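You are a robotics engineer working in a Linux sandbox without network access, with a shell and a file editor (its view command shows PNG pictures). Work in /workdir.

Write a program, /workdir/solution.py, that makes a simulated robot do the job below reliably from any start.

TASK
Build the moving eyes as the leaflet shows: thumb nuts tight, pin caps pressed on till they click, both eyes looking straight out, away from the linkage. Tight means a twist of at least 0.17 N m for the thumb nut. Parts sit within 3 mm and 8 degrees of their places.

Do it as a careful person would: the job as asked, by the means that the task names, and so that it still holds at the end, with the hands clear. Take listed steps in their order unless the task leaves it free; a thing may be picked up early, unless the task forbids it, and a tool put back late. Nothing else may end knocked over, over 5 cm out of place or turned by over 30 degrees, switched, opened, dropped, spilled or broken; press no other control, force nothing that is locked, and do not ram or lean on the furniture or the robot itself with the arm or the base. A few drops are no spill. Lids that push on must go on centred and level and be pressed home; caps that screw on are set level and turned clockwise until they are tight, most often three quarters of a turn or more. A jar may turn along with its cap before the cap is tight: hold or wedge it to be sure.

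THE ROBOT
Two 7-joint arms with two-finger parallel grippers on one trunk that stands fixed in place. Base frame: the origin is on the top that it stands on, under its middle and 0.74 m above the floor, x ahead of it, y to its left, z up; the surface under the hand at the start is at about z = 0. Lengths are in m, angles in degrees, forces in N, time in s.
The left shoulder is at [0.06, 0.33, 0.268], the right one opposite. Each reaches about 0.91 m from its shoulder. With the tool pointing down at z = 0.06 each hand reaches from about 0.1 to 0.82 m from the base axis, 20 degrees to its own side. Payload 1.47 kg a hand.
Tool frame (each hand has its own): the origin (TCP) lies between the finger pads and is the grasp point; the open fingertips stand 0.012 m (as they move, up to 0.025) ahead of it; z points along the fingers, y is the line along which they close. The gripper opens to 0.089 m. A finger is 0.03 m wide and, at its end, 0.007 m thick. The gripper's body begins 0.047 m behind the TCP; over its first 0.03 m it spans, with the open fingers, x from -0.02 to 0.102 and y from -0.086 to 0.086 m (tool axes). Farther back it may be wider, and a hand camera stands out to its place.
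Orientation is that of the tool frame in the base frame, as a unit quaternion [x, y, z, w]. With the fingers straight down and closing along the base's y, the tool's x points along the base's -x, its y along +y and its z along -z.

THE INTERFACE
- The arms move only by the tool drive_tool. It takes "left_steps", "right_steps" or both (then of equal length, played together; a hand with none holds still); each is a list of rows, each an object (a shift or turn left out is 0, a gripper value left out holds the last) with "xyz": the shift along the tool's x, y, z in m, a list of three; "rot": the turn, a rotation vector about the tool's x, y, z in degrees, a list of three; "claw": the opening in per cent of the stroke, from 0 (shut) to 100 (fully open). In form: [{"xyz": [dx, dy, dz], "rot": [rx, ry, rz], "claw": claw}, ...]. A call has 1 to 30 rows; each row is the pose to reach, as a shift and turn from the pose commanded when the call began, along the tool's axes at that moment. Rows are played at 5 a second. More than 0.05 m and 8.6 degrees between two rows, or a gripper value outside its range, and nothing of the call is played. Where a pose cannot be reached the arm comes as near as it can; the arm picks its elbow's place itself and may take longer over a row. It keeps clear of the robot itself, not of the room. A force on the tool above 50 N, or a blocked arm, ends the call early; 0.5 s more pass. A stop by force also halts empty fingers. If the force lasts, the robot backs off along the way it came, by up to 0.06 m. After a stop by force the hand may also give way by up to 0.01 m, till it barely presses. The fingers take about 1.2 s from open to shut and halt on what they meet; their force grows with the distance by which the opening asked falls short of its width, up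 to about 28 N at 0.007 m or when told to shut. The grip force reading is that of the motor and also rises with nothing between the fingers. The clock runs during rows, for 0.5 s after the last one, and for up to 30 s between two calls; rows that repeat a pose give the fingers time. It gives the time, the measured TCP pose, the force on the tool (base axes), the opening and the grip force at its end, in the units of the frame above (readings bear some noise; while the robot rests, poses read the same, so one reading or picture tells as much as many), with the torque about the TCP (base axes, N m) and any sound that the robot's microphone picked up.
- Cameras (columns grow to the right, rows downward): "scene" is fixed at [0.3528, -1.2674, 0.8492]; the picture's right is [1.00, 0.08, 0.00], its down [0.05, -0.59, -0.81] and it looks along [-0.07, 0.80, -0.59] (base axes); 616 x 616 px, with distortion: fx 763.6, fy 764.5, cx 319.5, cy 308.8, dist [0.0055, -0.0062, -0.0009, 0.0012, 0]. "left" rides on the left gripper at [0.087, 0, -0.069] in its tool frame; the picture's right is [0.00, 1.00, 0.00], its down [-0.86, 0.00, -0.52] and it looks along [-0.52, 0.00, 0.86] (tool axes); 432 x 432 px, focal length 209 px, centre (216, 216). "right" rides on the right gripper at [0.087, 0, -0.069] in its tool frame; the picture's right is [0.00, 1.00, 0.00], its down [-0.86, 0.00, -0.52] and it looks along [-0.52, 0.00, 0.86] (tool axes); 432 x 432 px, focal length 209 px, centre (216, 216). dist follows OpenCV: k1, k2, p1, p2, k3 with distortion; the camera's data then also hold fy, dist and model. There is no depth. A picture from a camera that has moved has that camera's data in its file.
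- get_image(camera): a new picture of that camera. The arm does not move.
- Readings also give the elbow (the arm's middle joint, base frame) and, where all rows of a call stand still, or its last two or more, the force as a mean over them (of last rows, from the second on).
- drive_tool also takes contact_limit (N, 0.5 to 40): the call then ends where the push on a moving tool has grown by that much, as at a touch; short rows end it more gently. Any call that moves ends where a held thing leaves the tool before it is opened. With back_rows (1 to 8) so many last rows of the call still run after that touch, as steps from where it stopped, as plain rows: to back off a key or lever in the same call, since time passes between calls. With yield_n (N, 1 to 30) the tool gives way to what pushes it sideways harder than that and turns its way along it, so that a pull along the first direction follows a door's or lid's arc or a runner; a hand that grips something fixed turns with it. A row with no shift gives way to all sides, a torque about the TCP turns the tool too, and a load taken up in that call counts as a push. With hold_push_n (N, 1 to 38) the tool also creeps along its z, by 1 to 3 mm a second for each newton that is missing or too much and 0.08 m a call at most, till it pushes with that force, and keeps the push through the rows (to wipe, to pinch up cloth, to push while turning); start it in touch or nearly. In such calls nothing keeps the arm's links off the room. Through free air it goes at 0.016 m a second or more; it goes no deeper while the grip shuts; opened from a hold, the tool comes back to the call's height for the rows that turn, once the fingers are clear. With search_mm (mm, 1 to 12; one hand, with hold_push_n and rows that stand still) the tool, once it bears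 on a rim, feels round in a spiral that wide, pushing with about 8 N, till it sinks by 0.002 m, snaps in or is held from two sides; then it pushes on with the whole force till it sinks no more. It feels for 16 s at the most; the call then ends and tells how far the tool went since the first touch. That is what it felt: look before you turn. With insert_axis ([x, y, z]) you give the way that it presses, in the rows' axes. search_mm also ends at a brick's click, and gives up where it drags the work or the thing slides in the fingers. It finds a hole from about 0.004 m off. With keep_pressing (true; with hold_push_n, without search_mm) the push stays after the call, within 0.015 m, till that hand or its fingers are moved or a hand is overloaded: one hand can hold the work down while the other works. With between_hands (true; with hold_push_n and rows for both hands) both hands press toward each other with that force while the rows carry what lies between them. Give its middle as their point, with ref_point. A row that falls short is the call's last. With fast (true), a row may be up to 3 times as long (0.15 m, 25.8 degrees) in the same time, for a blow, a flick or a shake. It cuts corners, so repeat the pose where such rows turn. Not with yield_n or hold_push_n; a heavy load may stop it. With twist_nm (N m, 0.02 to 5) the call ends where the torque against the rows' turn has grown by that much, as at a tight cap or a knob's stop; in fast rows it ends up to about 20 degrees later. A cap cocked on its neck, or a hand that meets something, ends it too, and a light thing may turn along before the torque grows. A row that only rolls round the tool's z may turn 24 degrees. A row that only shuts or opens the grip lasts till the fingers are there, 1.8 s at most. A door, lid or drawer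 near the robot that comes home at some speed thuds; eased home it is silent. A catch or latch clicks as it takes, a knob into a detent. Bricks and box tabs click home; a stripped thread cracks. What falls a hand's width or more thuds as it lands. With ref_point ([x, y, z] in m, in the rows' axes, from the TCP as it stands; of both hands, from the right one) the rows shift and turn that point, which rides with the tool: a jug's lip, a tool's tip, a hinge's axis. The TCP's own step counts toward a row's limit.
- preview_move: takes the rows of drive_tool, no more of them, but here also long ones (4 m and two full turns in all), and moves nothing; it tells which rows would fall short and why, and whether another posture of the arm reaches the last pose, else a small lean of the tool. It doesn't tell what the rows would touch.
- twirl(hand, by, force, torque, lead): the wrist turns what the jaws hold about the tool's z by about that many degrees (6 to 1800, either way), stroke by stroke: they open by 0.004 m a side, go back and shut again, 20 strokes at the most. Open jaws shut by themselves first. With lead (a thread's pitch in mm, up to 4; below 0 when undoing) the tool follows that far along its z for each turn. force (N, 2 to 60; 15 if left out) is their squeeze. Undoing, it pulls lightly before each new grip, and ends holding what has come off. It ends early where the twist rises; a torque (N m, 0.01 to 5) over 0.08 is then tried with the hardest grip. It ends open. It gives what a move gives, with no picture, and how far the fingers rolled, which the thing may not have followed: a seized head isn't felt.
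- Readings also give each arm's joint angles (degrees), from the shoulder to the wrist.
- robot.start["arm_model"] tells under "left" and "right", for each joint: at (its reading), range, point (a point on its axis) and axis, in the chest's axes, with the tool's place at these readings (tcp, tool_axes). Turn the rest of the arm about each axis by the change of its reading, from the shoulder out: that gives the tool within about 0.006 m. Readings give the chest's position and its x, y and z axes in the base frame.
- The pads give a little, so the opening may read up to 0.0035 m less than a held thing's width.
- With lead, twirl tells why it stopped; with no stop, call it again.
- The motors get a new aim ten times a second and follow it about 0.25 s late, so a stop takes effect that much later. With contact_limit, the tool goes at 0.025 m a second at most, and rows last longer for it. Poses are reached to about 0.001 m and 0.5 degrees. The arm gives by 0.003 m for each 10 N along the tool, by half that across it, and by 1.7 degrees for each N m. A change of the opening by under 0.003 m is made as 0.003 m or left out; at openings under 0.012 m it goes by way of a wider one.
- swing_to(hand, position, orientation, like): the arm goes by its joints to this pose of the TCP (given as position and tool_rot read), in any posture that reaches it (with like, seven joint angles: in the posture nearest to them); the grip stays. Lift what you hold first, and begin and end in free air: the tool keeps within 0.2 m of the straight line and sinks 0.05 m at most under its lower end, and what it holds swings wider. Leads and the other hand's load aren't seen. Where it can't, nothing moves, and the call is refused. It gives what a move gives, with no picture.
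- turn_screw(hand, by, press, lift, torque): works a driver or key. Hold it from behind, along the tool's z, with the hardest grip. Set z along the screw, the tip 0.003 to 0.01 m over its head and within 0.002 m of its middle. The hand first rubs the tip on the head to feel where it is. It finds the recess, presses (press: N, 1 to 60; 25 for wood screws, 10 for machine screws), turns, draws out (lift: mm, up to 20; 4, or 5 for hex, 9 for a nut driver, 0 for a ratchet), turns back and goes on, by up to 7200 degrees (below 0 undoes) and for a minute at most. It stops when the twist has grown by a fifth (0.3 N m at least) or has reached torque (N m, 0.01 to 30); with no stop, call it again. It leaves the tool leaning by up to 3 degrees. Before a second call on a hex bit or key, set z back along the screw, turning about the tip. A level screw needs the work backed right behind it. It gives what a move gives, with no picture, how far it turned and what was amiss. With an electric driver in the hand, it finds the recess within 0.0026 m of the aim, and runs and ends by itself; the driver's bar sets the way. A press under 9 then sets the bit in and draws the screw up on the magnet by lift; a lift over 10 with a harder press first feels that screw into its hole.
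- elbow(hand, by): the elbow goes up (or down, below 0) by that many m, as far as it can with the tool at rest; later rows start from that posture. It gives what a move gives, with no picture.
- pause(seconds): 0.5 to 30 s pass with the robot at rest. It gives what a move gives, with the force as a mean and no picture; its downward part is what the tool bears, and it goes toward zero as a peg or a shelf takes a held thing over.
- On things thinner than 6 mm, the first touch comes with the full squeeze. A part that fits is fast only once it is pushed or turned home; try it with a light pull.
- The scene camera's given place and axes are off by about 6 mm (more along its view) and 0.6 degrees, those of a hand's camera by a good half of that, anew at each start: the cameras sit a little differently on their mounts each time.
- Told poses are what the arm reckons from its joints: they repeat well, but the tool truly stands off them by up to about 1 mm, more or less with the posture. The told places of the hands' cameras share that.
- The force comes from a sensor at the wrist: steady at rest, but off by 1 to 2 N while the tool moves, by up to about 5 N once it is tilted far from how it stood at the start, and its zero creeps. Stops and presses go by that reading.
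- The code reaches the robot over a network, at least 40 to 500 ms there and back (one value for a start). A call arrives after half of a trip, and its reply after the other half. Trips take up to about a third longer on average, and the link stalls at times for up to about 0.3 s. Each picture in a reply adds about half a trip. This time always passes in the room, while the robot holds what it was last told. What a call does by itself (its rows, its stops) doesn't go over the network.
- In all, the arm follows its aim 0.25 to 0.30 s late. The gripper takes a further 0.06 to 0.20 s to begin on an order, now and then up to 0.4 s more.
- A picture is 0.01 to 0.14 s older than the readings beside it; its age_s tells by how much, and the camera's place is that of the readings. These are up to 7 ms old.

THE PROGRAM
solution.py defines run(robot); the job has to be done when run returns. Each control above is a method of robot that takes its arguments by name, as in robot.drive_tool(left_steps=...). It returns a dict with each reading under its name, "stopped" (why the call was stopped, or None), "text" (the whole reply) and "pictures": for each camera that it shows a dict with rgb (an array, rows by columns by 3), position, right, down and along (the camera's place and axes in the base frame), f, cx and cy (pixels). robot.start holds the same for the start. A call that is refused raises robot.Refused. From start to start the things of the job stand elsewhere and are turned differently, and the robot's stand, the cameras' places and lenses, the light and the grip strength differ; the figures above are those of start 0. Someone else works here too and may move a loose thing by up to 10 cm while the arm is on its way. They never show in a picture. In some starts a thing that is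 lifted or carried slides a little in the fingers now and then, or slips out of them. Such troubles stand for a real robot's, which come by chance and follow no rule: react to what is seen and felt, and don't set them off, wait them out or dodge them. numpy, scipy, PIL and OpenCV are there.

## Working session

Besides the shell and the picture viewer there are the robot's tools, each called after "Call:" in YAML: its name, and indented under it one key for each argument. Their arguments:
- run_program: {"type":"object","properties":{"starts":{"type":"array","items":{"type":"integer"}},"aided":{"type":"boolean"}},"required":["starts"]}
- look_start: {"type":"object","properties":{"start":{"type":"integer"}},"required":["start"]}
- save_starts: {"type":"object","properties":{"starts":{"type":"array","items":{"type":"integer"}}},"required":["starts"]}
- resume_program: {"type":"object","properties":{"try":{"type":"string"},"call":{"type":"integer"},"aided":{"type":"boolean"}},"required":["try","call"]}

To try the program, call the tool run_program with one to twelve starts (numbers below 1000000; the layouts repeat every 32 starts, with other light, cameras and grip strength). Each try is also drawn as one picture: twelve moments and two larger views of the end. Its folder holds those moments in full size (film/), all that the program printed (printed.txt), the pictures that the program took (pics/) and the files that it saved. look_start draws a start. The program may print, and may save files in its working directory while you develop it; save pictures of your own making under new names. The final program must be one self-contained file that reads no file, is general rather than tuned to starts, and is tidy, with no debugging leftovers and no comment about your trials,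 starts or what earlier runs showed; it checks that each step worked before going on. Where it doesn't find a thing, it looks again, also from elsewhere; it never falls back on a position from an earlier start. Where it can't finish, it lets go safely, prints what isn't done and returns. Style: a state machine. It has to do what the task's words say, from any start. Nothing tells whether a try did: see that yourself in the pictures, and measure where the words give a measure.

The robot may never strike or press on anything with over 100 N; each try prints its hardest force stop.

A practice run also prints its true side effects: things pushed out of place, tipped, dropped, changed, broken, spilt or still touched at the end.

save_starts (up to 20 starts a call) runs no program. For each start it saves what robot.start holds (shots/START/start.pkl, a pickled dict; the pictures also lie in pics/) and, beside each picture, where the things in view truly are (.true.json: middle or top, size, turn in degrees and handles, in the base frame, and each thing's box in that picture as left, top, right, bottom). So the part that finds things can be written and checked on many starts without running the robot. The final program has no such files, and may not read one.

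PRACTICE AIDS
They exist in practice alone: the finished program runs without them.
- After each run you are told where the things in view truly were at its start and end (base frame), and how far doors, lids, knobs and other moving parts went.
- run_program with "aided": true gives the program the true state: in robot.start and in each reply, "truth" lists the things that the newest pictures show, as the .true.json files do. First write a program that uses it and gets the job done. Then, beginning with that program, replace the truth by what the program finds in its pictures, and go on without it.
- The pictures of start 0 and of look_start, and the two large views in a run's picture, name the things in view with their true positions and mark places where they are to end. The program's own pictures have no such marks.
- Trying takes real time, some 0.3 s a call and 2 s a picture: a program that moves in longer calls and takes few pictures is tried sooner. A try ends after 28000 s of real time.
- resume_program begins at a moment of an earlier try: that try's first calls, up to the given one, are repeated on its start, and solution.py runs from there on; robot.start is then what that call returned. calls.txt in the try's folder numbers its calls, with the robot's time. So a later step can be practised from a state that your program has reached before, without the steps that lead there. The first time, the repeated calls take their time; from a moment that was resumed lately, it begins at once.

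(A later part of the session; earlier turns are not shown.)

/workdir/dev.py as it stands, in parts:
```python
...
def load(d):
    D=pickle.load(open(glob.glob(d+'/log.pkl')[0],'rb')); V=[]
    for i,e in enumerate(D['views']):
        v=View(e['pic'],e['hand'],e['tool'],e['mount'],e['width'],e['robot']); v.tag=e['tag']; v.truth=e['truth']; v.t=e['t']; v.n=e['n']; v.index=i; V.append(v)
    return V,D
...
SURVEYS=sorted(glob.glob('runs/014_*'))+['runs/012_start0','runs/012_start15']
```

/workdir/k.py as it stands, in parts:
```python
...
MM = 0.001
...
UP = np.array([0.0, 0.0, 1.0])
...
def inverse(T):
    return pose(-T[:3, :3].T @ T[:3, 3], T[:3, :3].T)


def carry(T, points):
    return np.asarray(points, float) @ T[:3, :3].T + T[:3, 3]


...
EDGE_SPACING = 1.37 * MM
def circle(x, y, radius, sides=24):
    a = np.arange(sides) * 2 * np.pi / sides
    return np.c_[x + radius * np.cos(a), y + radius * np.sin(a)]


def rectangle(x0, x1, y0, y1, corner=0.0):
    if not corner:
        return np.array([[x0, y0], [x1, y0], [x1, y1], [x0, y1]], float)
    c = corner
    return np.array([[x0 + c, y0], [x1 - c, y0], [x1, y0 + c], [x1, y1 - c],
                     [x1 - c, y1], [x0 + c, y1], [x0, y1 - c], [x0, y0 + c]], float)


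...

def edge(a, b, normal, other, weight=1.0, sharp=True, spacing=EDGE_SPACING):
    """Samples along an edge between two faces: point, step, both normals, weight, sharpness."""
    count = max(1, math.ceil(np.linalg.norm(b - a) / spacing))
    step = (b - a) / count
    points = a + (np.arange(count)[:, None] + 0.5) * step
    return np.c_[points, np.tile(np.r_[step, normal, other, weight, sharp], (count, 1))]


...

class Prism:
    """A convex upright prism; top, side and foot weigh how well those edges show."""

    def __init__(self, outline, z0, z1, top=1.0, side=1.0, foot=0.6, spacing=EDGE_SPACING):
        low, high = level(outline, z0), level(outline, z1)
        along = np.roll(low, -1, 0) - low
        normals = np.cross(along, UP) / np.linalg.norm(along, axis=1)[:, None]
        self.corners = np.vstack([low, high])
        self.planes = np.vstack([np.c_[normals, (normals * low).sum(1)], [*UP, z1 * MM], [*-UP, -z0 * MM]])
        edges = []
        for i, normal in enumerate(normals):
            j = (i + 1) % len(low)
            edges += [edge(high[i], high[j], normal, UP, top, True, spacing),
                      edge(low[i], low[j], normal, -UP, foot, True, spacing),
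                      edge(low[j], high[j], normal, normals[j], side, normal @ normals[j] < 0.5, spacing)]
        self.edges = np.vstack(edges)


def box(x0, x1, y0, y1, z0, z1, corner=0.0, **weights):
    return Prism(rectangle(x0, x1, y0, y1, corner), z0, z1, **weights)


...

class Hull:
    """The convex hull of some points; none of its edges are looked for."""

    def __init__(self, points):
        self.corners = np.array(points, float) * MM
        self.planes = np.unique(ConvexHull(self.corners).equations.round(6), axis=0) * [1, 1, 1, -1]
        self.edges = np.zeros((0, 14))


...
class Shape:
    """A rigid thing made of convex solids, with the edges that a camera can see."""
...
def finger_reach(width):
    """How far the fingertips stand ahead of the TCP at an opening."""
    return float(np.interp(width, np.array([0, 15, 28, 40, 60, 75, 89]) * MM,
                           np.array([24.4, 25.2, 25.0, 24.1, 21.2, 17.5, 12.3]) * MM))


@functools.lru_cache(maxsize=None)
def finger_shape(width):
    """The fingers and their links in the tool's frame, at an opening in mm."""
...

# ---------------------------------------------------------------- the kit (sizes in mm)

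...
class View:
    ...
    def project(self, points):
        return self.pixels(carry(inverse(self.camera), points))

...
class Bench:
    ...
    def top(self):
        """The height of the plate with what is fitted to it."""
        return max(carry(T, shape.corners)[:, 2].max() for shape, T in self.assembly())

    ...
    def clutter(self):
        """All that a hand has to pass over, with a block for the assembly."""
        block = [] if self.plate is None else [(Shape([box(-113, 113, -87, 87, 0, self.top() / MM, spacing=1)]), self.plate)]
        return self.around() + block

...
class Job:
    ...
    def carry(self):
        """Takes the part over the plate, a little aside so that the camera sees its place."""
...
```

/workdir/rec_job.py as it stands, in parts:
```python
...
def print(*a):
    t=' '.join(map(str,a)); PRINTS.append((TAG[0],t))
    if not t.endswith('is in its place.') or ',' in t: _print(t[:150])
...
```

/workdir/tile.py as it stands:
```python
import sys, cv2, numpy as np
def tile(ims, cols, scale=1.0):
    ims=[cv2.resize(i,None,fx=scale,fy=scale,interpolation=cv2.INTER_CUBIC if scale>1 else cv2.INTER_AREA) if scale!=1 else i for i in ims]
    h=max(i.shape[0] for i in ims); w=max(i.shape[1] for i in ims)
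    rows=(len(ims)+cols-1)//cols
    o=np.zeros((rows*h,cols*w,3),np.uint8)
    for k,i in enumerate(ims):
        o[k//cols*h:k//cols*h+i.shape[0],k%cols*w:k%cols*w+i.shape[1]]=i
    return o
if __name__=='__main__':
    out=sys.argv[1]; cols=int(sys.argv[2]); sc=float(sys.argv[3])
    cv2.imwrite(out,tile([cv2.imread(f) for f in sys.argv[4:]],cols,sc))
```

```bash
cd /workdir && cat rec_job.py dev.py show.py e8.py
```

```text
# ---- development recorder
import pickle as _pickle, time as _time, traceback as _tb
LOG=[]; TAG=['']; EXTRA={}; EVENTS=[]; JOB=[None]
np.set_printoptions(precision=4,suppress=True,linewidth=200)
_view_of=Rig.view_of
def _rec_view(self,hand,picture):
    v=_view_of(self,hand,picture); j=JOB[0]
    LOG.append(dict(tag=TAG[0],hand=hand,pic=dict(picture),tool=v.tool,mount=v.mount,width=v.width,robot=v.robot,t=self.state['t'],truth=getattr(self.robot,'truth',None),n=getattr(self.robot,'n',0),before=_snap(j)))
    v.index=len(LOG)-1
    return v
Rig.view_of=_rec_view
def _snap(j):
    if j is None or j.bench is None: return None
    b=j.bench; m=j.move
    return dict(plate=b.plate,fitted={k:p.pose.copy() for k,p in b.fitted.items()},loose=[(p.kind.name,p.pose.copy(),p.merit,p.range) for p in b.loose],in_hand=j.in_hand,step=j.step and j.step.name,
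        move=m and dict(kind=m.part.kind.name,pose=m.part.pose.copy(),hand=m.hand,hold=m.hold,turn=m.turn,lean=m.lean,seat_turn=m.seat_turn,spot=m.spot,score=m.score),
        room=[(s.corners[:,0].min(),s.corners[:,0].max()) for s,_ in b.room[:-2]],mounts=dict(j.rig.mounts),tools={h:j.rig.tool(h) for h in HANDS})
class Proxy:
    def __init__(s,r):
        s._r=r; s.start=r.start; s.Refused=r.Refused; s.truth=r.start.get('truth'); s.n=0; s.calls=[]
    def __getattr__(s,name):
        f=getattr(s._r,name)
        def g(**k):
            o=f(**k); s.n+=1
            if o.get('truth'): s.truth=o['truth']
            s.calls.append((s.n,name,k,{a:b for a,b in o.items() if a!='pictures'},TAG[0]))
            return o
        return g
def _wrap(name):
    f=getattr(Job,name)
    def g(self):
        TAG[0]=f"{STEPS.index(self.step) if self.step else 17}:{name}"; t0=_time.time(); c0=_time.process_time(); n0=self.rig.robot.n; out=None
        try:
            out=f(self); return out
        except Exception as e:
            out=repr(e); raise
        finally: EVENTS.append(dict(tag=TAG[0],out=str(out),n0=n0,n=self.rig.robot.n,real=_time.time()-t0,cpu=_time.process_time()-c0,t=self.rig.state['t'],views=len(LOG),snap=_snap(self)))
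    setattr(Job,name,g)
for _s in State:
    if _s.name!='END': _wrap(_s.name.lower())
_print=print; PRINTS=[]
def print(*a):
    t=' '.join(map(str,a)); PRINTS.append((TAG[0],t))
    if not t.endswith('is in its place.') or ',' in t: _print(t[:150])
def run(robot):
    p=Proxy(robot); t0=_time.time()
    try:
        JOB[0]=Job(p); JOB[0].run()
    finally:
        j=JOB[0]
        if j and j.bench: EXTRA.update(floor=j.bench.floor,tints=j.bench.tints,clear=np.packbits(j.bench.relief.clear),bare=j.bench.relief.bare,gaps=j.bench.gaps)
        _pickle.dump(dict(views=LOG,calls=p.calls,events=EVENTS,prints=PRINTS,start={k:v for k,v in robot.start.items() if k!='pictures'},extra=EXTRA),open('log.pkl','wb'))
        _print(f'real {_time.time()-t0:.0f}s robot {j.rig.state["t"]:.0f}s calls {p.n} pics {len(LOG)}')
from k import *
import pickle,time
from tile import tile
np.set_printoptions(precision=3,suppress=True,linewidth=200)
MOUNT0=pose((0.0867,0,-0.0694),np.array([[0,1,0],unit([-0.856,0,-0.517]),unit([-0.517,0,0.856])]).T)
def mkview(e,mount=MOUNT0,src='tool'):
    p=e['pic']; C=pose(p['position'],Rotation.from_matrix(np.array([p['right'],p['down'],p['along']]).T).as_matrix())
    T=C@inverse(MOUNT0)
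    if src=='tool': T[:3,3]=e['tools'][e['hand']][:3,3]
    return View(p,T,mount,e['widths'][e['hand']])
def overlay(v,items,s=3,crop=None,size=None,gain=0.7):
    im=(255*(v.rgb[...,::-1]/230.).clip(0,1)**gain).astype(np.uint8)
    pts=[]
    for k,(shape,T) in enumerate(items):
        sm=visible_edges(v,shape,T,items[:k]+items[k+1:]); pts.append(v.project(carry(T,sm[:,:3])))
    if crop=='auto':
        P=v.project(carry(items[0][1],items[0][0].corners)); c=(P.min(0)+P.max(0))/2; r=(P.max(0)-P.min(0)).max()/2*1.15+5
        size=size or 300; s=size/2/r; o=c-r; W=H=size
    else: o=np.array([-.5,-.5]); W=int(432*s); H=int(360*s)
    im=cv2.warpAffine(im,np.array([[s,0,-s*o[0]],[0,s,-s*o[1]]]),(W,H),flags=cv2.INTER_CUBIC)
    for k,P in enumerate(pts):
        for p in (P-o)*s: cv2.circle(im,(int(p[0]*8),int(p[1]*8)),8,[(0,255,0),(255,0,255),(255,255,0)][min(k,2)],-1,cv2.LINE_AA,3)
    return im
def bundle(groups,builder,params,free,fitmount=True,psig=2.0,its=(6,5,4,3,3,2,2,2,1.5,1.5,1.5,1.5),tsig=None,vsig=None):
    """groups: list of [views,T]; each has own pose. Shared mount per call."""
    P=dict(params); P0=dict(params); G=len(groups); nf=len(free)
    tsig=spread(10,10,2,0.3,0.3,10) if tsig is None else tsig
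    T0=[g[1].copy() for g in groups]
    for reach in its:
        sh=builder(**P); shs=[builder(**{**P,k:P[k]+1e-3}) for k in free]
        n=nf+6+6*G; A=np.zeros((n,n)); b=np.zeros(n); stats=[]
        for gi,g in enumerate(groups):
            for v in g[0]:
                T=g[1]; eye=carry(inverse(T),v.eye); S=sh.samples(eye); idx=np.flatnonzero(sh.facing(S,eye))
                idx=idx[v.unhidden(carry(T,S[idx,:3]),g[2] if len(g)>2 else ())]; idx=idx[~sh.hides(eye,S[idx,:3],-0.12e-3)]
                if not len(idx): continue
                r,Js,Jc,w,c=match_edges(v,S[idx],T,reach)
                J=np.zeros((len(r),n))
                for j,s2 in enumerate(shs):
                    S2=s2.samples(eye)
                    if len(S2)==len(S): J[:,j]=((S2[idx,:3]-S[idx,:3])*Js[:,:3]).sum(1)/1e-3
                if fitmount: J[:,nf:nf+6]=Jc
                J[:,nf+6+6*gi:nf+12+6*gi]=Js
                ww=w*c*robust(r,reach); A+=(J.T*ww)@J; b+=(J.T*ww)@r; stats.append((np.sqrt((w*c*r*r).sum()/(w*c).sum()),(w*c*np.exp(-(r/1.2)**2)).sum()/w.sum()))
            sl=slice(nf+6+6*gi,nf+12+6*gi); A[sl,sl]+=np.diag(1/tsig**2); b[sl]-=step_between(T0[gi],g[1])/tsig**2
        A[:nf,:nf]+=np.eye(nf)/psig**2; b[:nf]-=np.array([P[k]-P0[k] for k in free])/psig**2
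        A[nf:nf+6,nf:nf+6]+=np.diag(1/spread(3,3,3,1,1,1)**2)
        d=np.linalg.solve(A,b)
        for j,k in enumerate(free): P[k]+=d[j]
        for gi,g in enumerate(groups):
            g[1]=g[1]@nudge(d[nf+6+6*gi:nf+12+6*gi])
            for v in g[0]: v.mount=v.mount@nudge(d[nf:nf+6])
    sd=np.sqrt(np.diag(np.linalg.inv(A)))
    print(' '.join(f'{k}={P[k]:.2f}({sd[j]:.2f})' for j,k in enumerate(free))); print('rms,support',np.mean(stats,0))
    return P
def tri(obs):
    A=np.zeros((3,3));b=np.zeros(3)
    for v,p in obs:
        d=unit(v.rays(np.array(p,float))); M=np.eye(3)-np.outer(d,d); A+=M; b+=M@v.eye
    return np.linalg.solve(A,b)
import glob
def load(d):
    D=pickle.load(open(glob.glob(d+'/log.pkl')[0],'rb')); V=[]
    for i,e in enumerate(D['views']):
        v=View(e['pic'],e['hand'],e['tool'],e['mount'],e['width'],e['robot']); v.tag=e['tag']; v.truth=e['truth']; v.t=e['t']; v.n=e['n']; v.index=i; V.append(v)
    return V,D
NAMES={'gear motor':MOTOR,'motor strap':STRAP,'thumb nut':NUT,'white spacer':SPACER,'blue eye lever':LEVER,'orange crank wheel':CRANK,'red tie bar':TIE,'green link':LINK,'pin cap':CAP,'eyeball':EYE}
def tpose(t):
    return flat(t['centre'][0],t['centre'][1],t['foot_top_z'][0],t['yaw']-90*(t['name'] in('eyeball','orange crank wheel')))
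def all_truth(V):
    T=[]
    for v in V:
        for t in v.truth or []:
            if not any(u['name']==t['name'] and np.hypot(u['centre'][0]-t['centre'][0],u['centre'][1]-t['centre'][1])<0.003 for u in T): T.append(t)
    return T
SURVEYS=sorted(glob.glob('runs/014_*'))+['runs/012_start0','runs/012_start15']
import sys,re
from dev import *
V,D=load(sys.argv[1]); pat=sys.argv[2]; cols=int(sys.argv[3]) if len(sys.argv)>3 else 4; sc=float(sys.argv[4]) if len(sys.argv)>4 else 1
ims=[]
for v in V:
    if re.search(pat,v.tag) or re.fullmatch(pat,'#%d'%v.index):
        im=(255*(v.rgb[:360,:,::-1]/220.).clip(0,1)**0.7).astype(np.uint8).copy()
        cv2.putText(im,f'{v.index} {v.tag}',(4,350),0,0.55,(0,255,255),1); ims.append(im)
cv2.imwrite('tmp/a.png',tile(ims[:24],cols,sc))
def run(robot):
    rig=Rig(robot); mv=Mover(rig)
    mv.room=[(board_shape(-2000,2000),flat(0.53,0,0,-90)),(wall_shape(),flat(0.53,0,0,-90))]
    try:
        mv.travel('right',downward(0.33,-0.35,0.33,180)); mv.travel('left',downward(0.33,0.2,0.25,270))
        A=pose((0.33,0.0,0.17),np.array([[0,0,1],[-1,0,0],[0,-1,0]]).T)
        rig.line('left',raised(A,0.05)); rig.line('left',A@turned(z=0))
        rig.line('left',A@turned(z=90)); 
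        mv.travel('right',downward(0.33,-0.05,0.30,270),alone=True)
        for w in (0.026,0.06):
            rig.grip('left',w); shot(rig,'right',f'side{w}')
        rig.line('left',A@turned(z=180))
        for w in (0.089,0.052,0.038,0.026,0.014,0.0):
            rig.grip('left',w); shot(rig,'right',f'face{w}')
    finally:
        _pickle.dump(dict(views=LOG),open('log.pkl','wb'))
```

```bash
cd /workdir && cat > d13.py <<'EOF'
from dev import *
V,D=load('runs/018_start13')
ims=[]
for v,e in zip(V,D['views']):
    print(v.tag,e['ow'],e['other'][:3,3],v.eye)
    im=(255*(v.rgb[...,::-1]/230.).clip(0,1)**0.5).astype(np.uint8)
    T=e['other']; s=3.2
    c=v.project(carry(T,[(0,0,-0.03)]))[0]; o=c-75
    im=cv2.warpAffine(im,np.array([[s,0,-s*o[0]],[0,s,-s*o[1]]]),(480,480),flags=cv2.INTER_CUBIC)
    sh=finger_shape(round(e['ow']/MM))
    for p in (v.project(carry(T,sh.edges[::3,:3]))-o)*s: cv2.circle(im,(int(p[0]),int(p[1])),1,(0,255,0),-1)
    ims.append(im)
cv2.imwrite('tmp/a.png',tile(ims,4,1))
EOF
python3 d13.py
```

```text
side0.026 0.0256 [ 0.33 -0.    0.17] [0.329 0.037 0.368]
side0.06 0.0596 [ 0.33 -0.    0.17] [0.329 0.037 0.368]
face0.089 0.0883 [0.331 0.    0.17 ] [0.329 0.037 0.368]
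face0.052 0.0517 [0.331 0.    0.17 ] [0.329 0.037 0.368]
face0.038 0.0377 [0.331 0.    0.17 ] [0.329 0.037 0.368]
face0.026 0.0256 [0.331 0.    0.17 ] [0.329 0.037 0.368]
face0.014 0.0136 [0.331 0.    0.17 ] [0.329 0.037 0.368]
face0.0 0.0 [0.331 0.    0.17 ] [0.329 0.037 0.368]
```

View /workdir/tmp/a.png

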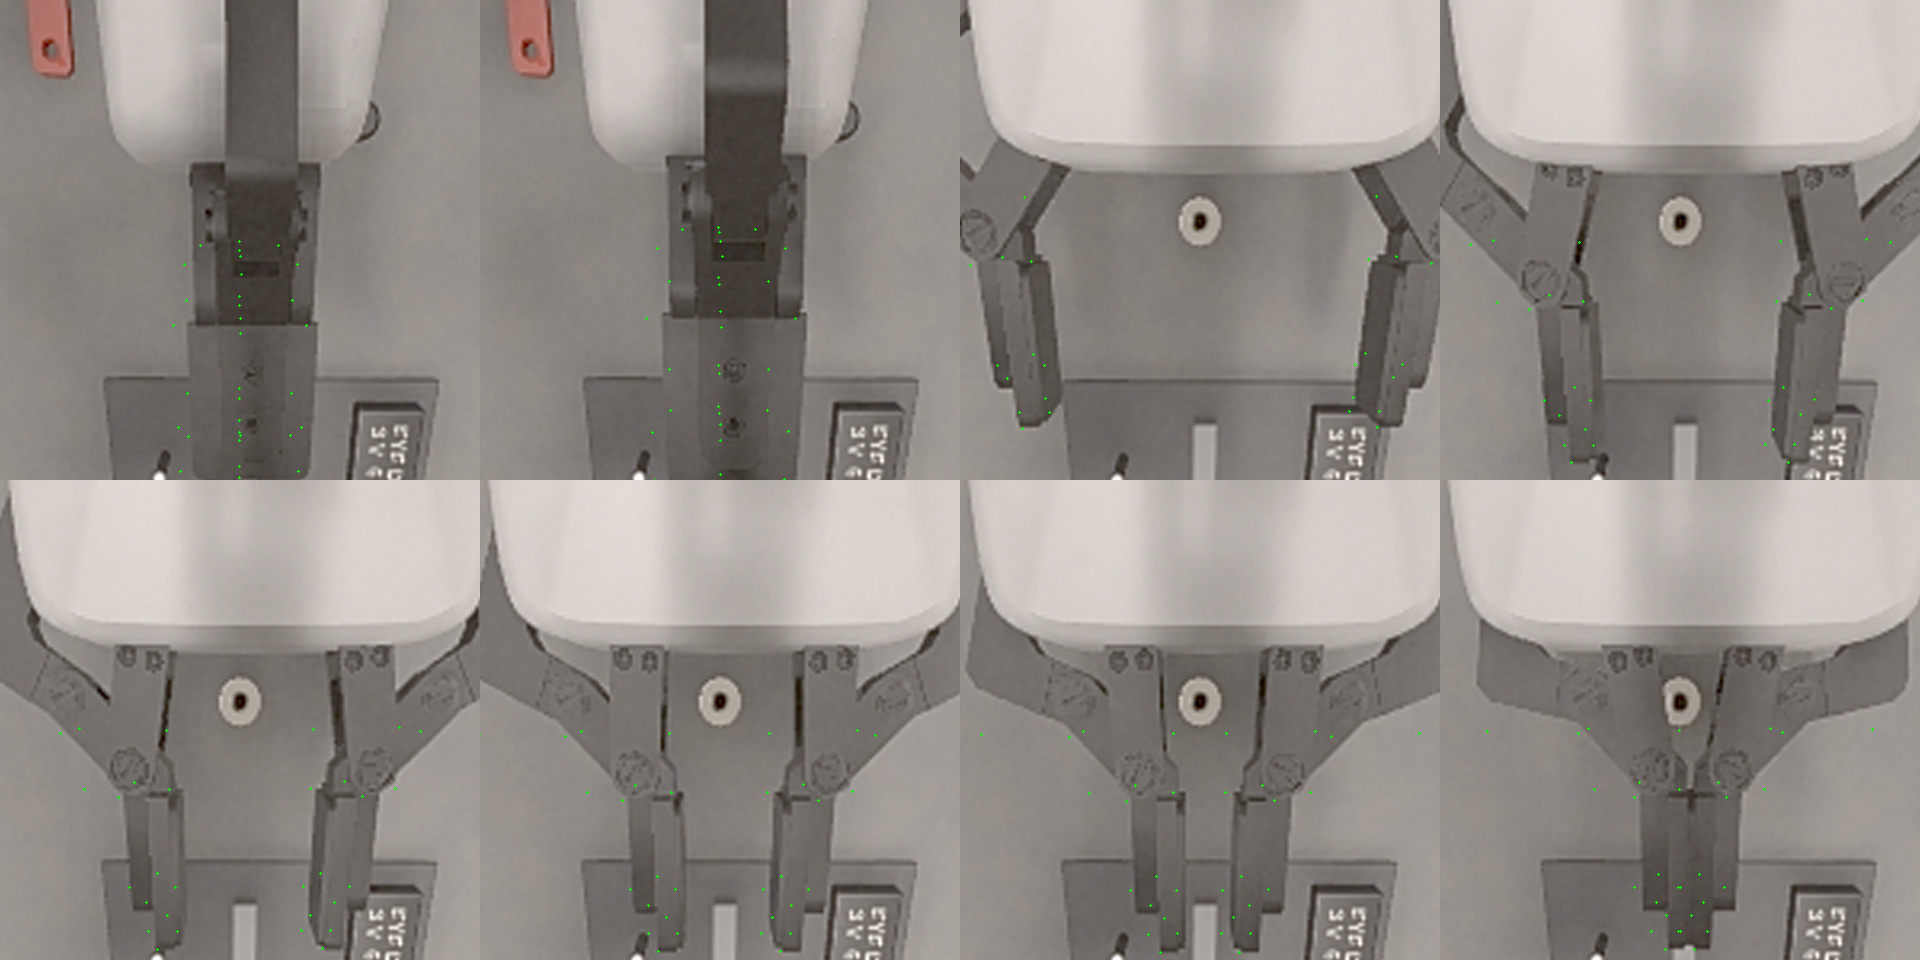

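```bash
cd /workdir && cat > d13.py <<'EOF'
from dev import *
V,D=load('runs/018_start13')
ims=[]
for k in (1,2,3,5,6,7):
    v,e=V[k],D['views'][k]
    im=(255*(v.rgb[...,::-1]/230.).clip(0,1)**0.5).astype(np.uint8)
    T=e['other']; s=3.6
    a,b=np.meshgrid((np.arange(620)-310)/s,(np.arange(480)-380)/s)
    eye=carry(inverse(T),v.eye); print(v.tag,eye)
    if k<2: P=np.dstack([a,np.full_like(a,np.sign(eye[1])*(e['ow']*500+8)),b])
    else: P=np.dstack([np.full_like(a,np.sign(eye[0])*10),a,b])
    px=v.project(carry(T,P*MM)).astype(np.float32)
    o=cv2.remap(im,px,None,cv2.INTER_CUBIC)
    for y in range(-80,81,10):
        for z in range(-100,30,10):
            cv2.circle(o,(int(310+y*s),int(380+z*s)),2 if y%50==0 or z%50==0 else 1,(0,255,255) if y and z else (0,0,255),-1)
    cv2.putText(o,v.tag,(4,470),0,0.6,(0,0,255),1)
    ims.append(o)
cv2.imwrite('tmp/a.png',tile(ims,3,1))
EOF
python3 d13.py
```

```text
side0.06 [ 0.001 -0.198 -0.038]
face0.089 [-0.198 -0.002 -0.037]
face0.052 [-0.198 -0.002 -0.037]
face0.026 [-0.198 -0.002 -0.037]
face0.014 [-0.198 -0.002 -0.037]
face0.0 [-0.198 -0.002 -0.037]
```

View /workdir/tmp/a.png

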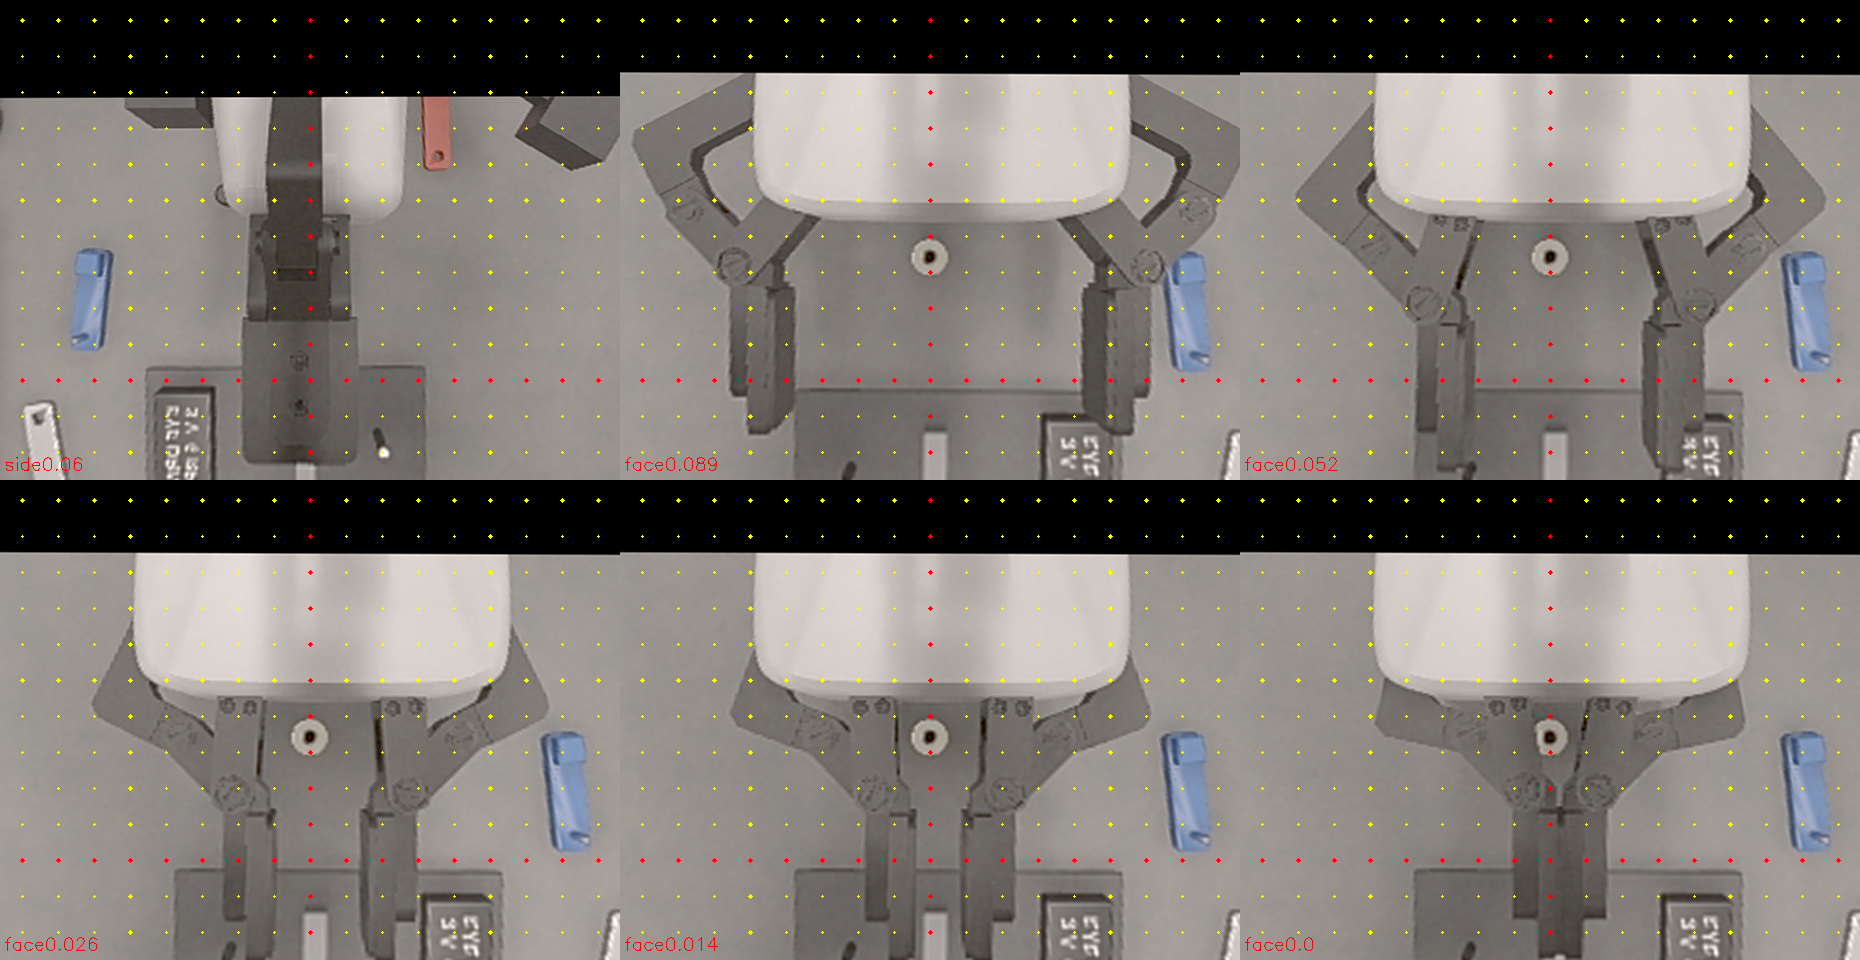

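```bash
cd /workdir && python3 - <<'EOF'
import re
s=open('src/d_models.py').read()
a=s.index('@functools.lru_cache(maxsize=None)\ndef finger_shape'); b=s.index('# ---------------------------------------------------------------- the kit')
s=s[:a]+'''def slab(half, outline):
    """The hull of an outline in the tool's y and z, so thick to each side."""
    return Hull([(x, y, z) for x in (-half, half) for y, z in outline])


@functools.lru_cache(maxsize=None)
def finger_shape(width):
    """The fingers and their links in the tool's frame, at an opening in mm."""
    tip, inner, knee = finger_reach(width * MM) / MM, width / 2, (52 + 0.42 * width, -35 - 0.33 * width)
    parts = ((16, rectangle(inner - 0.3, inner + 7.3, tip - 41, tip + 0.5)),
             (9, rectangle(inner, inner + 14, tip - 42, tip - 10)),
             (14.5, [(inner, tip - 39), (inner + 16, tip - 39), (inner + 16, tip - 50), (30, -52), (8, -52)]),
             (10, [(inner + 15, tip - 41), (inner + 28, tip - 54), (inner + 15, tip - 62)]),
             (8, [(inner + 28, tip - 54), knee, (52, -52 - 0.4 * width), (inner + 15, tip - 62)]))
    return Shape([slab(half, np.array(outline) * (side, 1)) for half, outline in parts for side in (1, -1)])


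@functools.lru_cache(maxsize=None)
def hand_points(width):
    """Points all over the edges of the gripper, its camera and the wrist, in the tool's frame."""
    solids = [Prism(rectangle(-24, 24, -51, 51, 9), -75, -46), Prism(rectangle(-29, 29, -52, 52, 10), -90, -75),
              Prism(rectangle(-37, 37, -52, 52, 16), -160, -90), Prism(circle(0, 0, 47, 12), -295, -160),
              box(72, 115, -18, 18, -105, -60), box(30, 90, -7, 7, -135, -90), box(-58, -28, -20, 20, -125, -78)]
    return np.vstack([solid.wire(10 * MM) for solid in solids] + [solid.wire(6 * MM) for solid in finger_shape(width).solids])


'''+s[b:]
open('src/d_models.py','w').write(s)
s=open('src/c_shapes.py').read()
s=s.replace('''class Prism:
    """A convex upright prism; top, side and foot weigh how well those edges show."""

    def __init__(self, outline, z0, z1, top=1.0, side=1.0, foot=0.6, spacing=EDGE_SPACING):''','''class Solid:
    """A convex solid: its corners, the planes of its faces, and samples of the edges that a camera can see."""
    corners = planes = None
    edges = np.zeros((0, 14))

    def wire(self, spacing):
        """Points along the lines where two faces meet."""
        faces = abs(self.corners @ self.planes[:, :3].T - self.planes[:, 3]) < 0.01 * MM
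        lines = [(self.corners[i], self.corners[j]) for i, j in itertools.combinations(range(len(faces)), 2)
                 if (faces[i] & faces[j]).sum() > 1]
        inner = [np.linspace(a, b, math.ceil(np.linalg.norm(b - a) / spacing) + 1)[1:-1] for a, b in lines]
        return np.vstack([self.corners, *inner])


class Prism(Solid):
    """A convex upright prism; top, side and foot weigh how well those edges show."""

    def __init__(self, outline, z0, z1, top=1.0, side=1.0, foot=0.6):''')
s=s.replace('''            edges += [edge(high[i], high[j], normal, UP, top, True, spacing),
                      edge(low[i], low[j], normal, -UP, foot, True, spacing),
                      edge(low[j], high[j], normal, normals[j], side, normal @ normals[j] < 0.5, spacing)]''','''            edges += [edge(high[i], high[j], normal, UP, top), edge(low[i], low[j], normal, -UP, foot),
                      edge(low[j], high[j], normal, normals[j], side, normal @ normals[j] < 0.5)]''')
s=s.replace("def edge(a, b, normal, other, weight=1.0, sharp=True, spacing=EDGE_SPACING):","def edge(a, b, normal, other, weight=1.0, sharp=True):").replace("np.linalg.norm(b - a) / spacing))\n    step","np.linalg.norm(b - a) / EDGE_SPACING))\n    step")
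s=s.replace('class Hull:','class Hull(Solid):').replace("* [1, 1, 1, -1]\n        self.edges = np.zeros((0, 14))\n","* [1, 1, 1, -1]\n")
open('src/c_shapes.py','w').write(s)
s=open('src/k_bench.py').read()
s=s.replace("self.top() / MM, spacing=1)","self.top() / MM)")
open('src/k_bench.py','w').write(s)
EOF
grep -n "spacing" src/*.py; sh build.sh; cat d7.py d11.py; python3 -c "
from k import *
import time
t=time.time(); print(len(hand_points(26)),time.time()-t)
t=time.time(); box(-113, 113, -87, 87, 0, 40); print(time.time()-t)"
```

```text
src/c_shapes.py:43:    def wire(self, spacing):
src/c_shapes.py:48:        inner = [np.linspace(a, b, math.ceil(np.linalg.norm(b - a) / spacing) + 1)[1:-1] for a, b in lines]
src/d_models.py:67:def bar(spacing, width, radius, *extras):
src/d_models.py:69:    half = (spacing + width) / 2
src/d_models.py:71:                 [hole(side * spacing / 2, radius, 8) for side in (1, -1)])
from fake import *
import sys
def setup(i):
    d=SURVEYS[i]
    V,D=load(d); F=D['extra']['floor']; rig=rig_at(D); mv=Mover(rig)
    tints={h:table_tint([v for v in V if v.hand==h][:3],F) for h in HANDS}
    F=foot_line([v for v in V if v.tag=="survey"],tints,F); b=Bench(F,tints,[np.zeros(3)] + [a.shoulder for a in rig.arms.values()]); b.plate=tpose([t for t in all_truth(V) if 'plate' in t['name']][0])
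    for v in V:
        if v.tag=='survey' or v.index%3==2: b.take_in(v)
    mv.room=b.room; return b,mv,Planner(mv,b)
def why(b,mv,part,h,T,w):
    a=mv.rig.arms[h]; q=a.solve(T); things=b.around(but=part)+b.assembly()
    g=[(round(finger_gap(T,w,[t])*1000,1),i) for i,t in enumerate(things)]
    return f"room {hand_gap(T,w,b.room)*1000:.0f} ease {mv.ease(h,T):.2f}/{mv.ease(h,raised(T,0.075)):.2f} "+('noik' if q is None else f"slack {a.slack(q):.0f} j7 {q[6]:.0f} armgap {mv.arm_gap(h,q,mv.column(other(h)))*1000:.0f}")+f" gap {min(g)}"
if __name__=='__main__':
    b,mv,pl=setup(10)
    for k in (MOTOR,STRAP,LINK):
        p=[p for p in b.loose if p.kind is k][0]
        for h in HANDS:
            for t in (0,180): print(k.name,h,t,why(b,mv,p,h,p.pose@grasp_pose(k,0,t,0),k.width*MM+0.012))
    p=max([p for p in b.loose if p.kind is NUT],key=lambda p:p.pose[0,3]); print(carry(inverse(b.floor),p.pose[:3,3]))
    for lean in (22,-22):
        for t in range(0,360,30):
            T=p.pose@grasp_pose(NUT,0,t,lean); print(lean,round(yaw_of(T)),why(b,mv,p,'right',T,0.037))
    for st in STEPS[:10]: b.fitted[st.name]=Part(st.kind,b.seat(st))
    for h in HANDS:
        for t in (0,180): print('seat link',why(b,mv,None,h,b.plate@b.seat(STEPS[10])@grasp_pose(LINK,0,t,0),0.022))
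from d7 import *
for i in range(12):
    b,mv,pl=setup(i); out=[]; t0=time.time()
    for st in STEPS:
        m=pl.choose(st)
        if not m or m.score<0.4 or m.lean or m.spot is not None: out.append((st.name,m and (m.hand,m.lean,round(float(m.score),2),m.part.pose[:2,3].round(2).tolist(),m.spot is not None and m.spot[:2,3].round(2).tolist()) or [p.pose[:2,3].round(3).tolist() for p in b.loose if p.kind is st.kind]))
        b.fitted[st.name]=Part(st.kind,b.seat(st))
        if m: b.loose.remove(m.part)
    print(SURVEYS[i][-7:],round(time.time()-t0),*out,sep='\n   ')
1138 0.009743452072143555
0.00042438507080078125
```

```bash
cd /workdir && cat fake.py d12.py && time python3 d11.py
```

```text
from dev import *
class Fake:
    class Refused(Exception): pass
    def __init__(s,start): s.start=start
    def preview_move(s,**k): return {'text':'ok'}
def rig_at(D,n=None):
    r=Rig(Fake(D['start']))
    for c in D['calls']:
        if n is not None and c[0]>n: break
        if 'left_position' in c[3]: r.state=c[3]
    return r
from d7 import *
cases={'start1':[(0.702,-0.138)],'start26':[(0.439,-0.075)],'start5':[(0.764,-0.15)],'start6':[(0.551,-0.38),(0.35,0.241),(0.71,-0.16)],'start9':[(0.072,-0.084)],'start0':[(0.715,-0.107),(0.051,-0.054)],'start13':[(0.17,-0.28)],'start14':[(0.14,-0.24)],'start16':[(0.36,0.21),(0.52,-0.25)]}
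for i,d in enumerate(SURVEYS):
    key=d.split('_')[-1]
    if key not in cases: continue
    b,mv,pl=setup(i)
    for xy in cases[key]:
        p=min(b.loose,key=lambda p:np.linalg.norm(p.pose[:2,3]-xy)); k=p.kind; res=[]
        for h,t,ly,lx in itertools.product(HANDS,range(0,360,15 if k.round else 180),(0,12,-12,22,-22,32,-32,45,-45),(0,) if k.round else (0,10,-10,20,-20)):
            G=grasp_pose(k,k.holds[0],t,ly); tip=flat(z=finger_reach(k.width*MM)); G=raised(G@tip@turned(x=lx)@inverse(tip),(k.width/2+12)*MM*abs(math.sin(math.radians(lx))))
            T=p.pose@G; w=k.width*MM+0.012
            r=hand_gap(T,w,b.room)
            if r<-0.012: continue
            q=mv.rig.arms[h].solve(T)
            if q is None: continue
            ag=mv.arm_gap(h,q,mv.column(other(h))); sl=mv.rig.arms[h].slack(q); g=finger_gap(T,w,b.around(but=p)+b.assembly())
            res.append((min(r*1000,ag*1000,g*1000*2,sl,163-abs(q[6])),h[0],t,ly,lx,round(r*1000),round(ag*1000),round(g*1000),round(sl),round(q[6])))
        res.sort(key=lambda r:-r[0]); loc=carry(inverse(b.floor),p.pose[:3,3])
        print(key,k.name,xy,'uv',loc[:2].round(3),'yaw',round(wrap(yaw_of(p.pose)-yaw_of(b.floor),180)),[(round(s.corners[:,0].min(),3),round(s.corners[:,0].max(),3)) for s,_ in b.room[1:-2]][:2])
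        print('   any  ',[r[1:] for r in res[:2]]); print('   no lx',[r[1:] for r in res if r[4]==0][:2]); print('   small',[r[1:] for r in res if r[4]==0 and abs(r[3])<=22][:2])
_start1
   8
   ('first lever', ('left', -12, 0.49, [0.11, -0.07], False))
   ('second lever', ('left', -22, 0.26, [0.13, -0.18], False))
   ("crank's cap", [[0.702, -0.138]])
start13
   9
   ('motor', ('left', 22, 0.08, [0.17, -0.28], False))
   ('strap', [])
   ('second nut', ('left', 0, 0.39, [0.17, -0.25], False))
   ('second eye', ('left', 0, 0.39, [0.49, -0.24], [0.16, -0.07]))
start14
   8
   ('strap', ('right', -12, 0.42, [0.3, -0.4], False))
   ('second lever', ('left', -22, -0.03, [0.14, -0.24], False))
   ("crank's cap", ('right', -12, 0.38, [0.09, -0.05], False))
start16
   19
   ('motor', ('right', 0, 0.43, [0.37, -0.45], [0.46, -0.19]))
   ('strap', ('right', -22, 0.3, [0.62, -0.25], False))
   ('second nut', ('right', 0, 0.06, [0.52, -0.25], False))
   ('second lever', ('left', -12, 0.28, [0.25, 0.17], False))
   ("second lever's cap", ('right', -22, 0.3, [0.53, -0.33], False))
   ("crank's cap", ('left', -22, 0.06, [0.36, 0.21], False))
start23
   5
   ('strap', [])
   ('second spacer', [])
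   ('tie bar', ('right', -12, 0.51, [0.14, 0.12], False))
start26
   14
   ('motor', ('left', -12, 0.56, [0.17, -0.22], False))
   ('first nut', ('right', 0, 0.42, [0.44, -0.42], [0.3, 0.09]))
   ('crank', ('right', -12, 0.43, [0.27, -0.45], False))
   ('tie bar', ('left', 0, 0.28, [0.44, -0.07], False))
   ("tie bar's cap", ('left', -22, 0.18, [0.18, -0.4], False))
   ("crank's cap", ('left', -22, 0.2, [0.19, -0.43], False))
   ('second eye', ('left', 0, 0.4, [0.44, -0.17], [0.36, 0.07]))
_start4
   15
   ('first spacer', ('right', -12, 0.47, [0.19, 0.35], False))
   ('second spacer', ('left', 12, 0.63, [0.51, 0.53], False))
   ('first lever', ('left', -12, 0.57, [0.42, 0.5], False))
   ('second lever', ('left', -22, 0.17, [0.27, 0.41], False))
   ('first eye', ('left', 12, 0.34, [0.48, 0.47], False))
   ('second eye', ('left', 12, 0.47, [0.48, 0.63], False))
_start5
   5
   ('tie bar', ('right', -12, 0.51, [0.12, 0.03], False))
   ('link', [[0.764, -0.15]])
_start6
   7
   ('motor', ('right', -12, 0.28, [0.55, -0.38], False))
   ('first lever', ('right', -12, 0.58, [0.18, 0.12], False))
   ('second lever', ('left', 12, -0.0, [0.35, 0.24], [0.24, 0.11]))
   ('crank', ('right', -12, 0.17, [0.71, -0.16], False))
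_start9
   6
   ('second nut', ('left', -12, 0.28, [0.24, -0.37], [0.18, -0.07]))
   ('second lever', ('left', 22, 0.06, [0.07, -0.08], False))
_start0
   5
   ('strap', ('left', 12, 0.51, [0.29, -0.38], False))
   ('second nut', [[0.715, -0.107]])
   ('second spacer', [[0.051, -0.054]])
   ("crank's cap", ('left', 0, 0.34, [0.08, 0.06], False))
start15
   66
   ('motor', ('left', -22, 0.02, [0.11, 0.2], False))
   ('first spacer', ('left', -22, 0.31, [0.28, 0.51], False))
   ('second spacer', ('right', -22, 0.17, [0.16, 0.4], False))
   ('first lever', ('left', -12, 0.37, [0.35, 0.6], False))
   ('second lever', ('left', 12, 0.1, [0.24, 0.46], [0.1, 0.63]))
   ('tie bar', ('left', 0, 0.22, [0.55, 0.57], [0.36, 0.03]))
   ("first lever's cap", ('left', 12, 0.62, [0.2, 0.03], False))
   ("tie bar's cap", ('left', 12, 0.6, [0.32, 0.51], False))
   ("crank's cap", ('left', -12, 0.52, [0.2, 0.54], False))
   ('first eye', ('left', 12, 0.08, [0.21, 0.61], False))
   ('second eye', ('left', 0, 0.32, [0.42, 0.33], [0.38, 0.05]))
real	3m21.207s
user	3m35.667s
sys	0m0.904s
```

```bash
cd /workdir && time python3 d12.py
```

```text
start1 pin cap (0.702, -0.138) uv [0.596 0.061] yaw -77 [(np.float64(0.145), np.float64(0.563)), (np.float64(0.737), np.float64(1.499))]
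   any   [('r', 225, 45, 0, 9, 85, 38, 36, -121), ('r', 15, -45, 0, 7, 140, 18, 68, 61)]
   no lx [('r', 225, 45, 0, 9, 85, 38, 36, -121), ('r', 15, -45, 0, 7, 140, 18, 68, 61)]
   small [('r', 45, -22, 0, 5, 69, 35, 46, 73), ('r', 30, -22, 0, 4, 86, 34, 55, 84)]
start13 gear motor (0.17, -0.28) uv [ 0.283 -0.369] yaw 7 [(np.float64(-0.059), np.float64(0.359)), (np.float64(0.533), np.float64(0.963))]
   any   [('l', 180, 32, -20, 50, 47, 9, 70, -81), ('l', 0, -22, 20, 50, 46, 8, 75, 124)]
   no lx [('l', 180, 22, 0, 50, 18, 6, 67, -10), ('l', 180, 12, 0, 50, 10, 6, 77, -5)]
   small [('l', 180, 22, 0, 50, 18, 6, 67, -10), ('l', 180, 12, 0, 50, 10, 6, 77, -5)]
start14 eye lever (0.14, -0.24) uv [ 0.269 -0.399] yaw 6 [(np.float64(0.113), np.float64(0.535)), (np.float64(0.737), np.float64(1.175))]
   any   [('l', 180, -45, -20, 50, 43, 35, 44, 23), ('l', 0, -32, 20, 50, 41, 50, 47, -20)]
   no lx [('l', 180, 45, 0, 50, 18, 46, 61, 134), ('l', 0, -45, 0, 50, 18, 46, 61, -46)]
   small [('l', 180, 22, 0, 50, 3, 50, 64, 83), ('l', 0, -22, 0, 50, 3, 50, 64, -97)]
start16 pin cap (0.36, 0.21) uv [0.111 0.067] yaw -82 [(np.float64(0.141), np.float64(0.563)), (np.float64(0.737), np.float64(1.499))]
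   any   [('r', 255, -45, 0, 12, 31, 27, 19, -47), ('l', 255, -45, 0, 12, 44, 27, 12, 19)]
   no lx [('r', 255, -45, 0, 12, 31, 27, 19, -47), ('l', 255, -45, 0, 12, 44, 27, 12, 19)]
   small [('l', 255, -22, 0, 7, 55, 36, 18, 70), ('r', 255, -22, 0, 7, 50, 36, 52, -50)]
start16 thumb nut (0.52, -0.25) uv [ 0.547 -0.142] yaw 82 [(np.float64(0.141), np.float64(0.563)), (np.float64(0.737), np.float64(1.499))]
   any   [('l', 60, 32, 0, 50, 115, 32, 58, -70), ('l', 60, 45, 0, 50, 71, 34, 61, -105)]
   no lx [('l', 60, 32, 0, 50, 115, 32, 58, -70), ('l', 60, 45, 0, 50, 71, 34, 61, -105)]
   small [('l', 75, 22, 0, 50, 140, 28, 53, -27), ('l', 90, 22, 0, 50, 146, 29, 54, -1)]
start26 tie bar (0.439, -0.075) uv [ 0.082 -0.037] yaw 7 [(np.float64(-0.003), np.float64(0.407)), (np.float64(0.585), np.float64(1.115))]
   any   [('l', 0, 12, 20, 22, 164, 19, 56, 12), ('r', 180, -12, -20, 22, 185, 19, 42, -13)]
   no lx [('l', 0, 22, 0, 12, 119, 27, 59, -77), ('l', 180, -22, 0, 12, 119, 27, 59, 103)]
   small [('l', 0, 22, 0, 12, 119, 27, 59, -77), ('l', 180, -22, 0, 12, 119, 27, 59, 103)]
start5 link (0.764, -0.15) uv [0.646 0.102] yaw 38 [(np.float64(0.157), np.float64(0.567)), (np.float64(0.733), np.float64(1.155))]
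   any   [('r', 0, 22, 20, 8, 98, 50, 68, -18), ('r', 0, 12, 10, 3, 63, 50, 56, 12)]
   no lx [('r', 0, 0, 0, 2, 13, 50, 26, 22), ('r', 180, 0, 0, -6, 13, 50, 26, -158)]
   small [('r', 0, 0, 0, 2, 13, 50, 26, 22), ('r', 180, 0, 0, -6, 13, 50, 26, -158)]
start6 gear motor (0.551, -0.38) uv [ 0.659 -0.221] yaw -86 [(np.float64(0.145), np.float64(0.563)), (np.float64(0.729), np.float64(1.499))]
   any   [('r', 0, -12, -20, 50, 218, 19, 52, -13), ('r', 0, -22, -20, 50, 190, 19, 60, -14)]
   no lx [('r', 0, 22, 0, 50, 222, 8, 51, -100), ('r', 180, -22, 0, 50, 222, 8, 51, 80)]
   small [('r', 0, 22, 0, 50, 222, 8, 51, -100), ('r', 180, -22, 0, 50, 222, 8, 51, 80)]
start6 eye lever (0.35, 0.241) uv [0.079 0.08 ] yaw -62 [(np.float64(0.145), np.float64(0.563)), (np.float64(0.729), np.float64(1.499))]
   any   [('r', 180, 12, -20, 20, 90, 50, 76, 25), ('r', 180, 0, -20, 17, 85, 50, 64, 13)]
   no lx [('l', 0, 12, 0, 6, 18, 50, 20, -117), ('l', 0, 0, 0, 2, 20, 50, 18, -88)]
   small [('l', 0, 12, 0, 6, 18, 50, 20, -117), ('l', 0, 0, 0, 2, 20, 50, 18, -88)]
start6 crank wheel (0.71, -0.16) uv [0.617 0.05 ] yaw 19 [(np.float64(0.145), np.float64(0.563)), (np.float64(0.729), np.float64(1.499))]
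   any   [('r', 105, 45, 0, 19, 142, 19, 60, -119), ('r', 300, -22, 0, 18, 88, 10, 48, 78)]
   no lx [('r', 105, 45, 0, 19, 142, 19, 60, -119), ('r', 300, -22, 0, 18, 88, 10, 48, 78)]
   small [('r', 300, -22, 0, 18, 88, 10, 48, 78), ('r', 285, -22, 0, 15, 102, 9, 57, 90)]
start9 eye lever (0.072, -0.084) uv [ 0.11  -0.344] yaw 76 [(np.float64(0.141), np.float64(0.563)), (np.float64(0.733), np.float64(1.499))]
   any   [('l', 0, 0, -20, 25, 56, 30, 60, -71), ('l', 180, 0, 20, 25, 56, 30, 60, 109)]
   no lx [('l', 0, -22, 0, 10, 10, 44, 55, -34), ('l', 180, 22, 0, 10, 10, 46, 55, 146)]
   small [('l', 0, -22, 0, 10, 10, 44, 55, -34), ('l', 180, 22, 0, 10, 10, 46, 55, 146)]
start0 thumb nut (0.715, -0.107) uv [0.59  0.097] yaw -78 [(np.float64(0.129), np.float64(0.555)), (np.float64(0.741), np.float64(1.499))]
   any   [('r', 30, -45, 0, 6, 89, 22, 50, 64), ('r', 45, -32, 0, 5, 50, 50, 34, 70)]
   no lx [('r', 30, -45, 0, 6, 89, 22, 50, 64), ('r', 45, -32, 0, 5, 50, 50, 34, 70)]
   small [('r', 45, -22, 0, 4, 39, 50, 37, 77), ('r', 60, -22, 0, 3, 19, 50, 20, 67)]
start0 spacer (0.051, -0.054) uv [ 0.074 -0.326] yaw 2 [(np.float64(0.129), np.float64(0.555)), (np.float64(0.741), np.float64(1.499))]
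   any   [('l', 0, -45, 0, 8, 77, 7, 71, 20), ('r', 0, -45, 0, 8, 43, 7, 9, 22)]
   no lx [('l', 0, -45, 0, 8, 77, 7, 71, 20), ('r', 0, -45, 0, 8, 43, 7, 9, 22)]
   small [('l', 0, -22, 0, 3, 42, 35, 50, 28), ('r', 0, -22, 0, 3, 42, 35, 9, 64)]
real	0m35.121s
user	0m45.939s
sys	0m0.478s
```

```bash
cd /workdir && cat > d14.py <<'EOF'
from dev import *
ims=[]
for d in SURVEYS:
    V,D=load(d); F=D['extra']['floor']
    for v in V:
        loc=carry(inverse(F),v.eye); ax=(inverse(F)@v.camera)[:3,2]
        if loc[1]>-0.12 and v.tag=='survey':
            ims.append((loc[1],d,v.index,loc,ax,v))
ims.sort(key=lambda t:-t[0])
out=[]
for _,d,i,loc,ax,v in ims[:8]:
    print(d,i,loc,ax); out.append((255*(v.rgb[:360,:,::-1]/220.).clip(0,1)**0.7).astype(np.uint8))
cv2.imwrite('tmp/a.png',tile(out,4,1))
EOF
python3 d14.py
```

```text
runs/012_start15 6 [-0.308 -0.023  0.369] [-0.026 -0.516 -0.856]
runs/014_start26 6 [-0.317 -0.046  0.369] [-0.012 -0.516 -0.856]
runs/014_start13 6 [-0.312 -0.078  0.369] [-0.024 -0.515 -0.857]
runs/014_start26 9 [ 0.487 -0.078  0.369] [-0.209 -0.477 -0.854]
runs/014_start4 6 [-0.313 -0.087  0.369] [-0.018 -0.517 -0.856]
runs/014_start4 10 [-0.395 -0.106  0.37 ] [-0.466  0.226 -0.856]
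runs/014_start4 14 [ 0.265 -0.111  0.37 ] [-0.467  0.224 -0.856]
```

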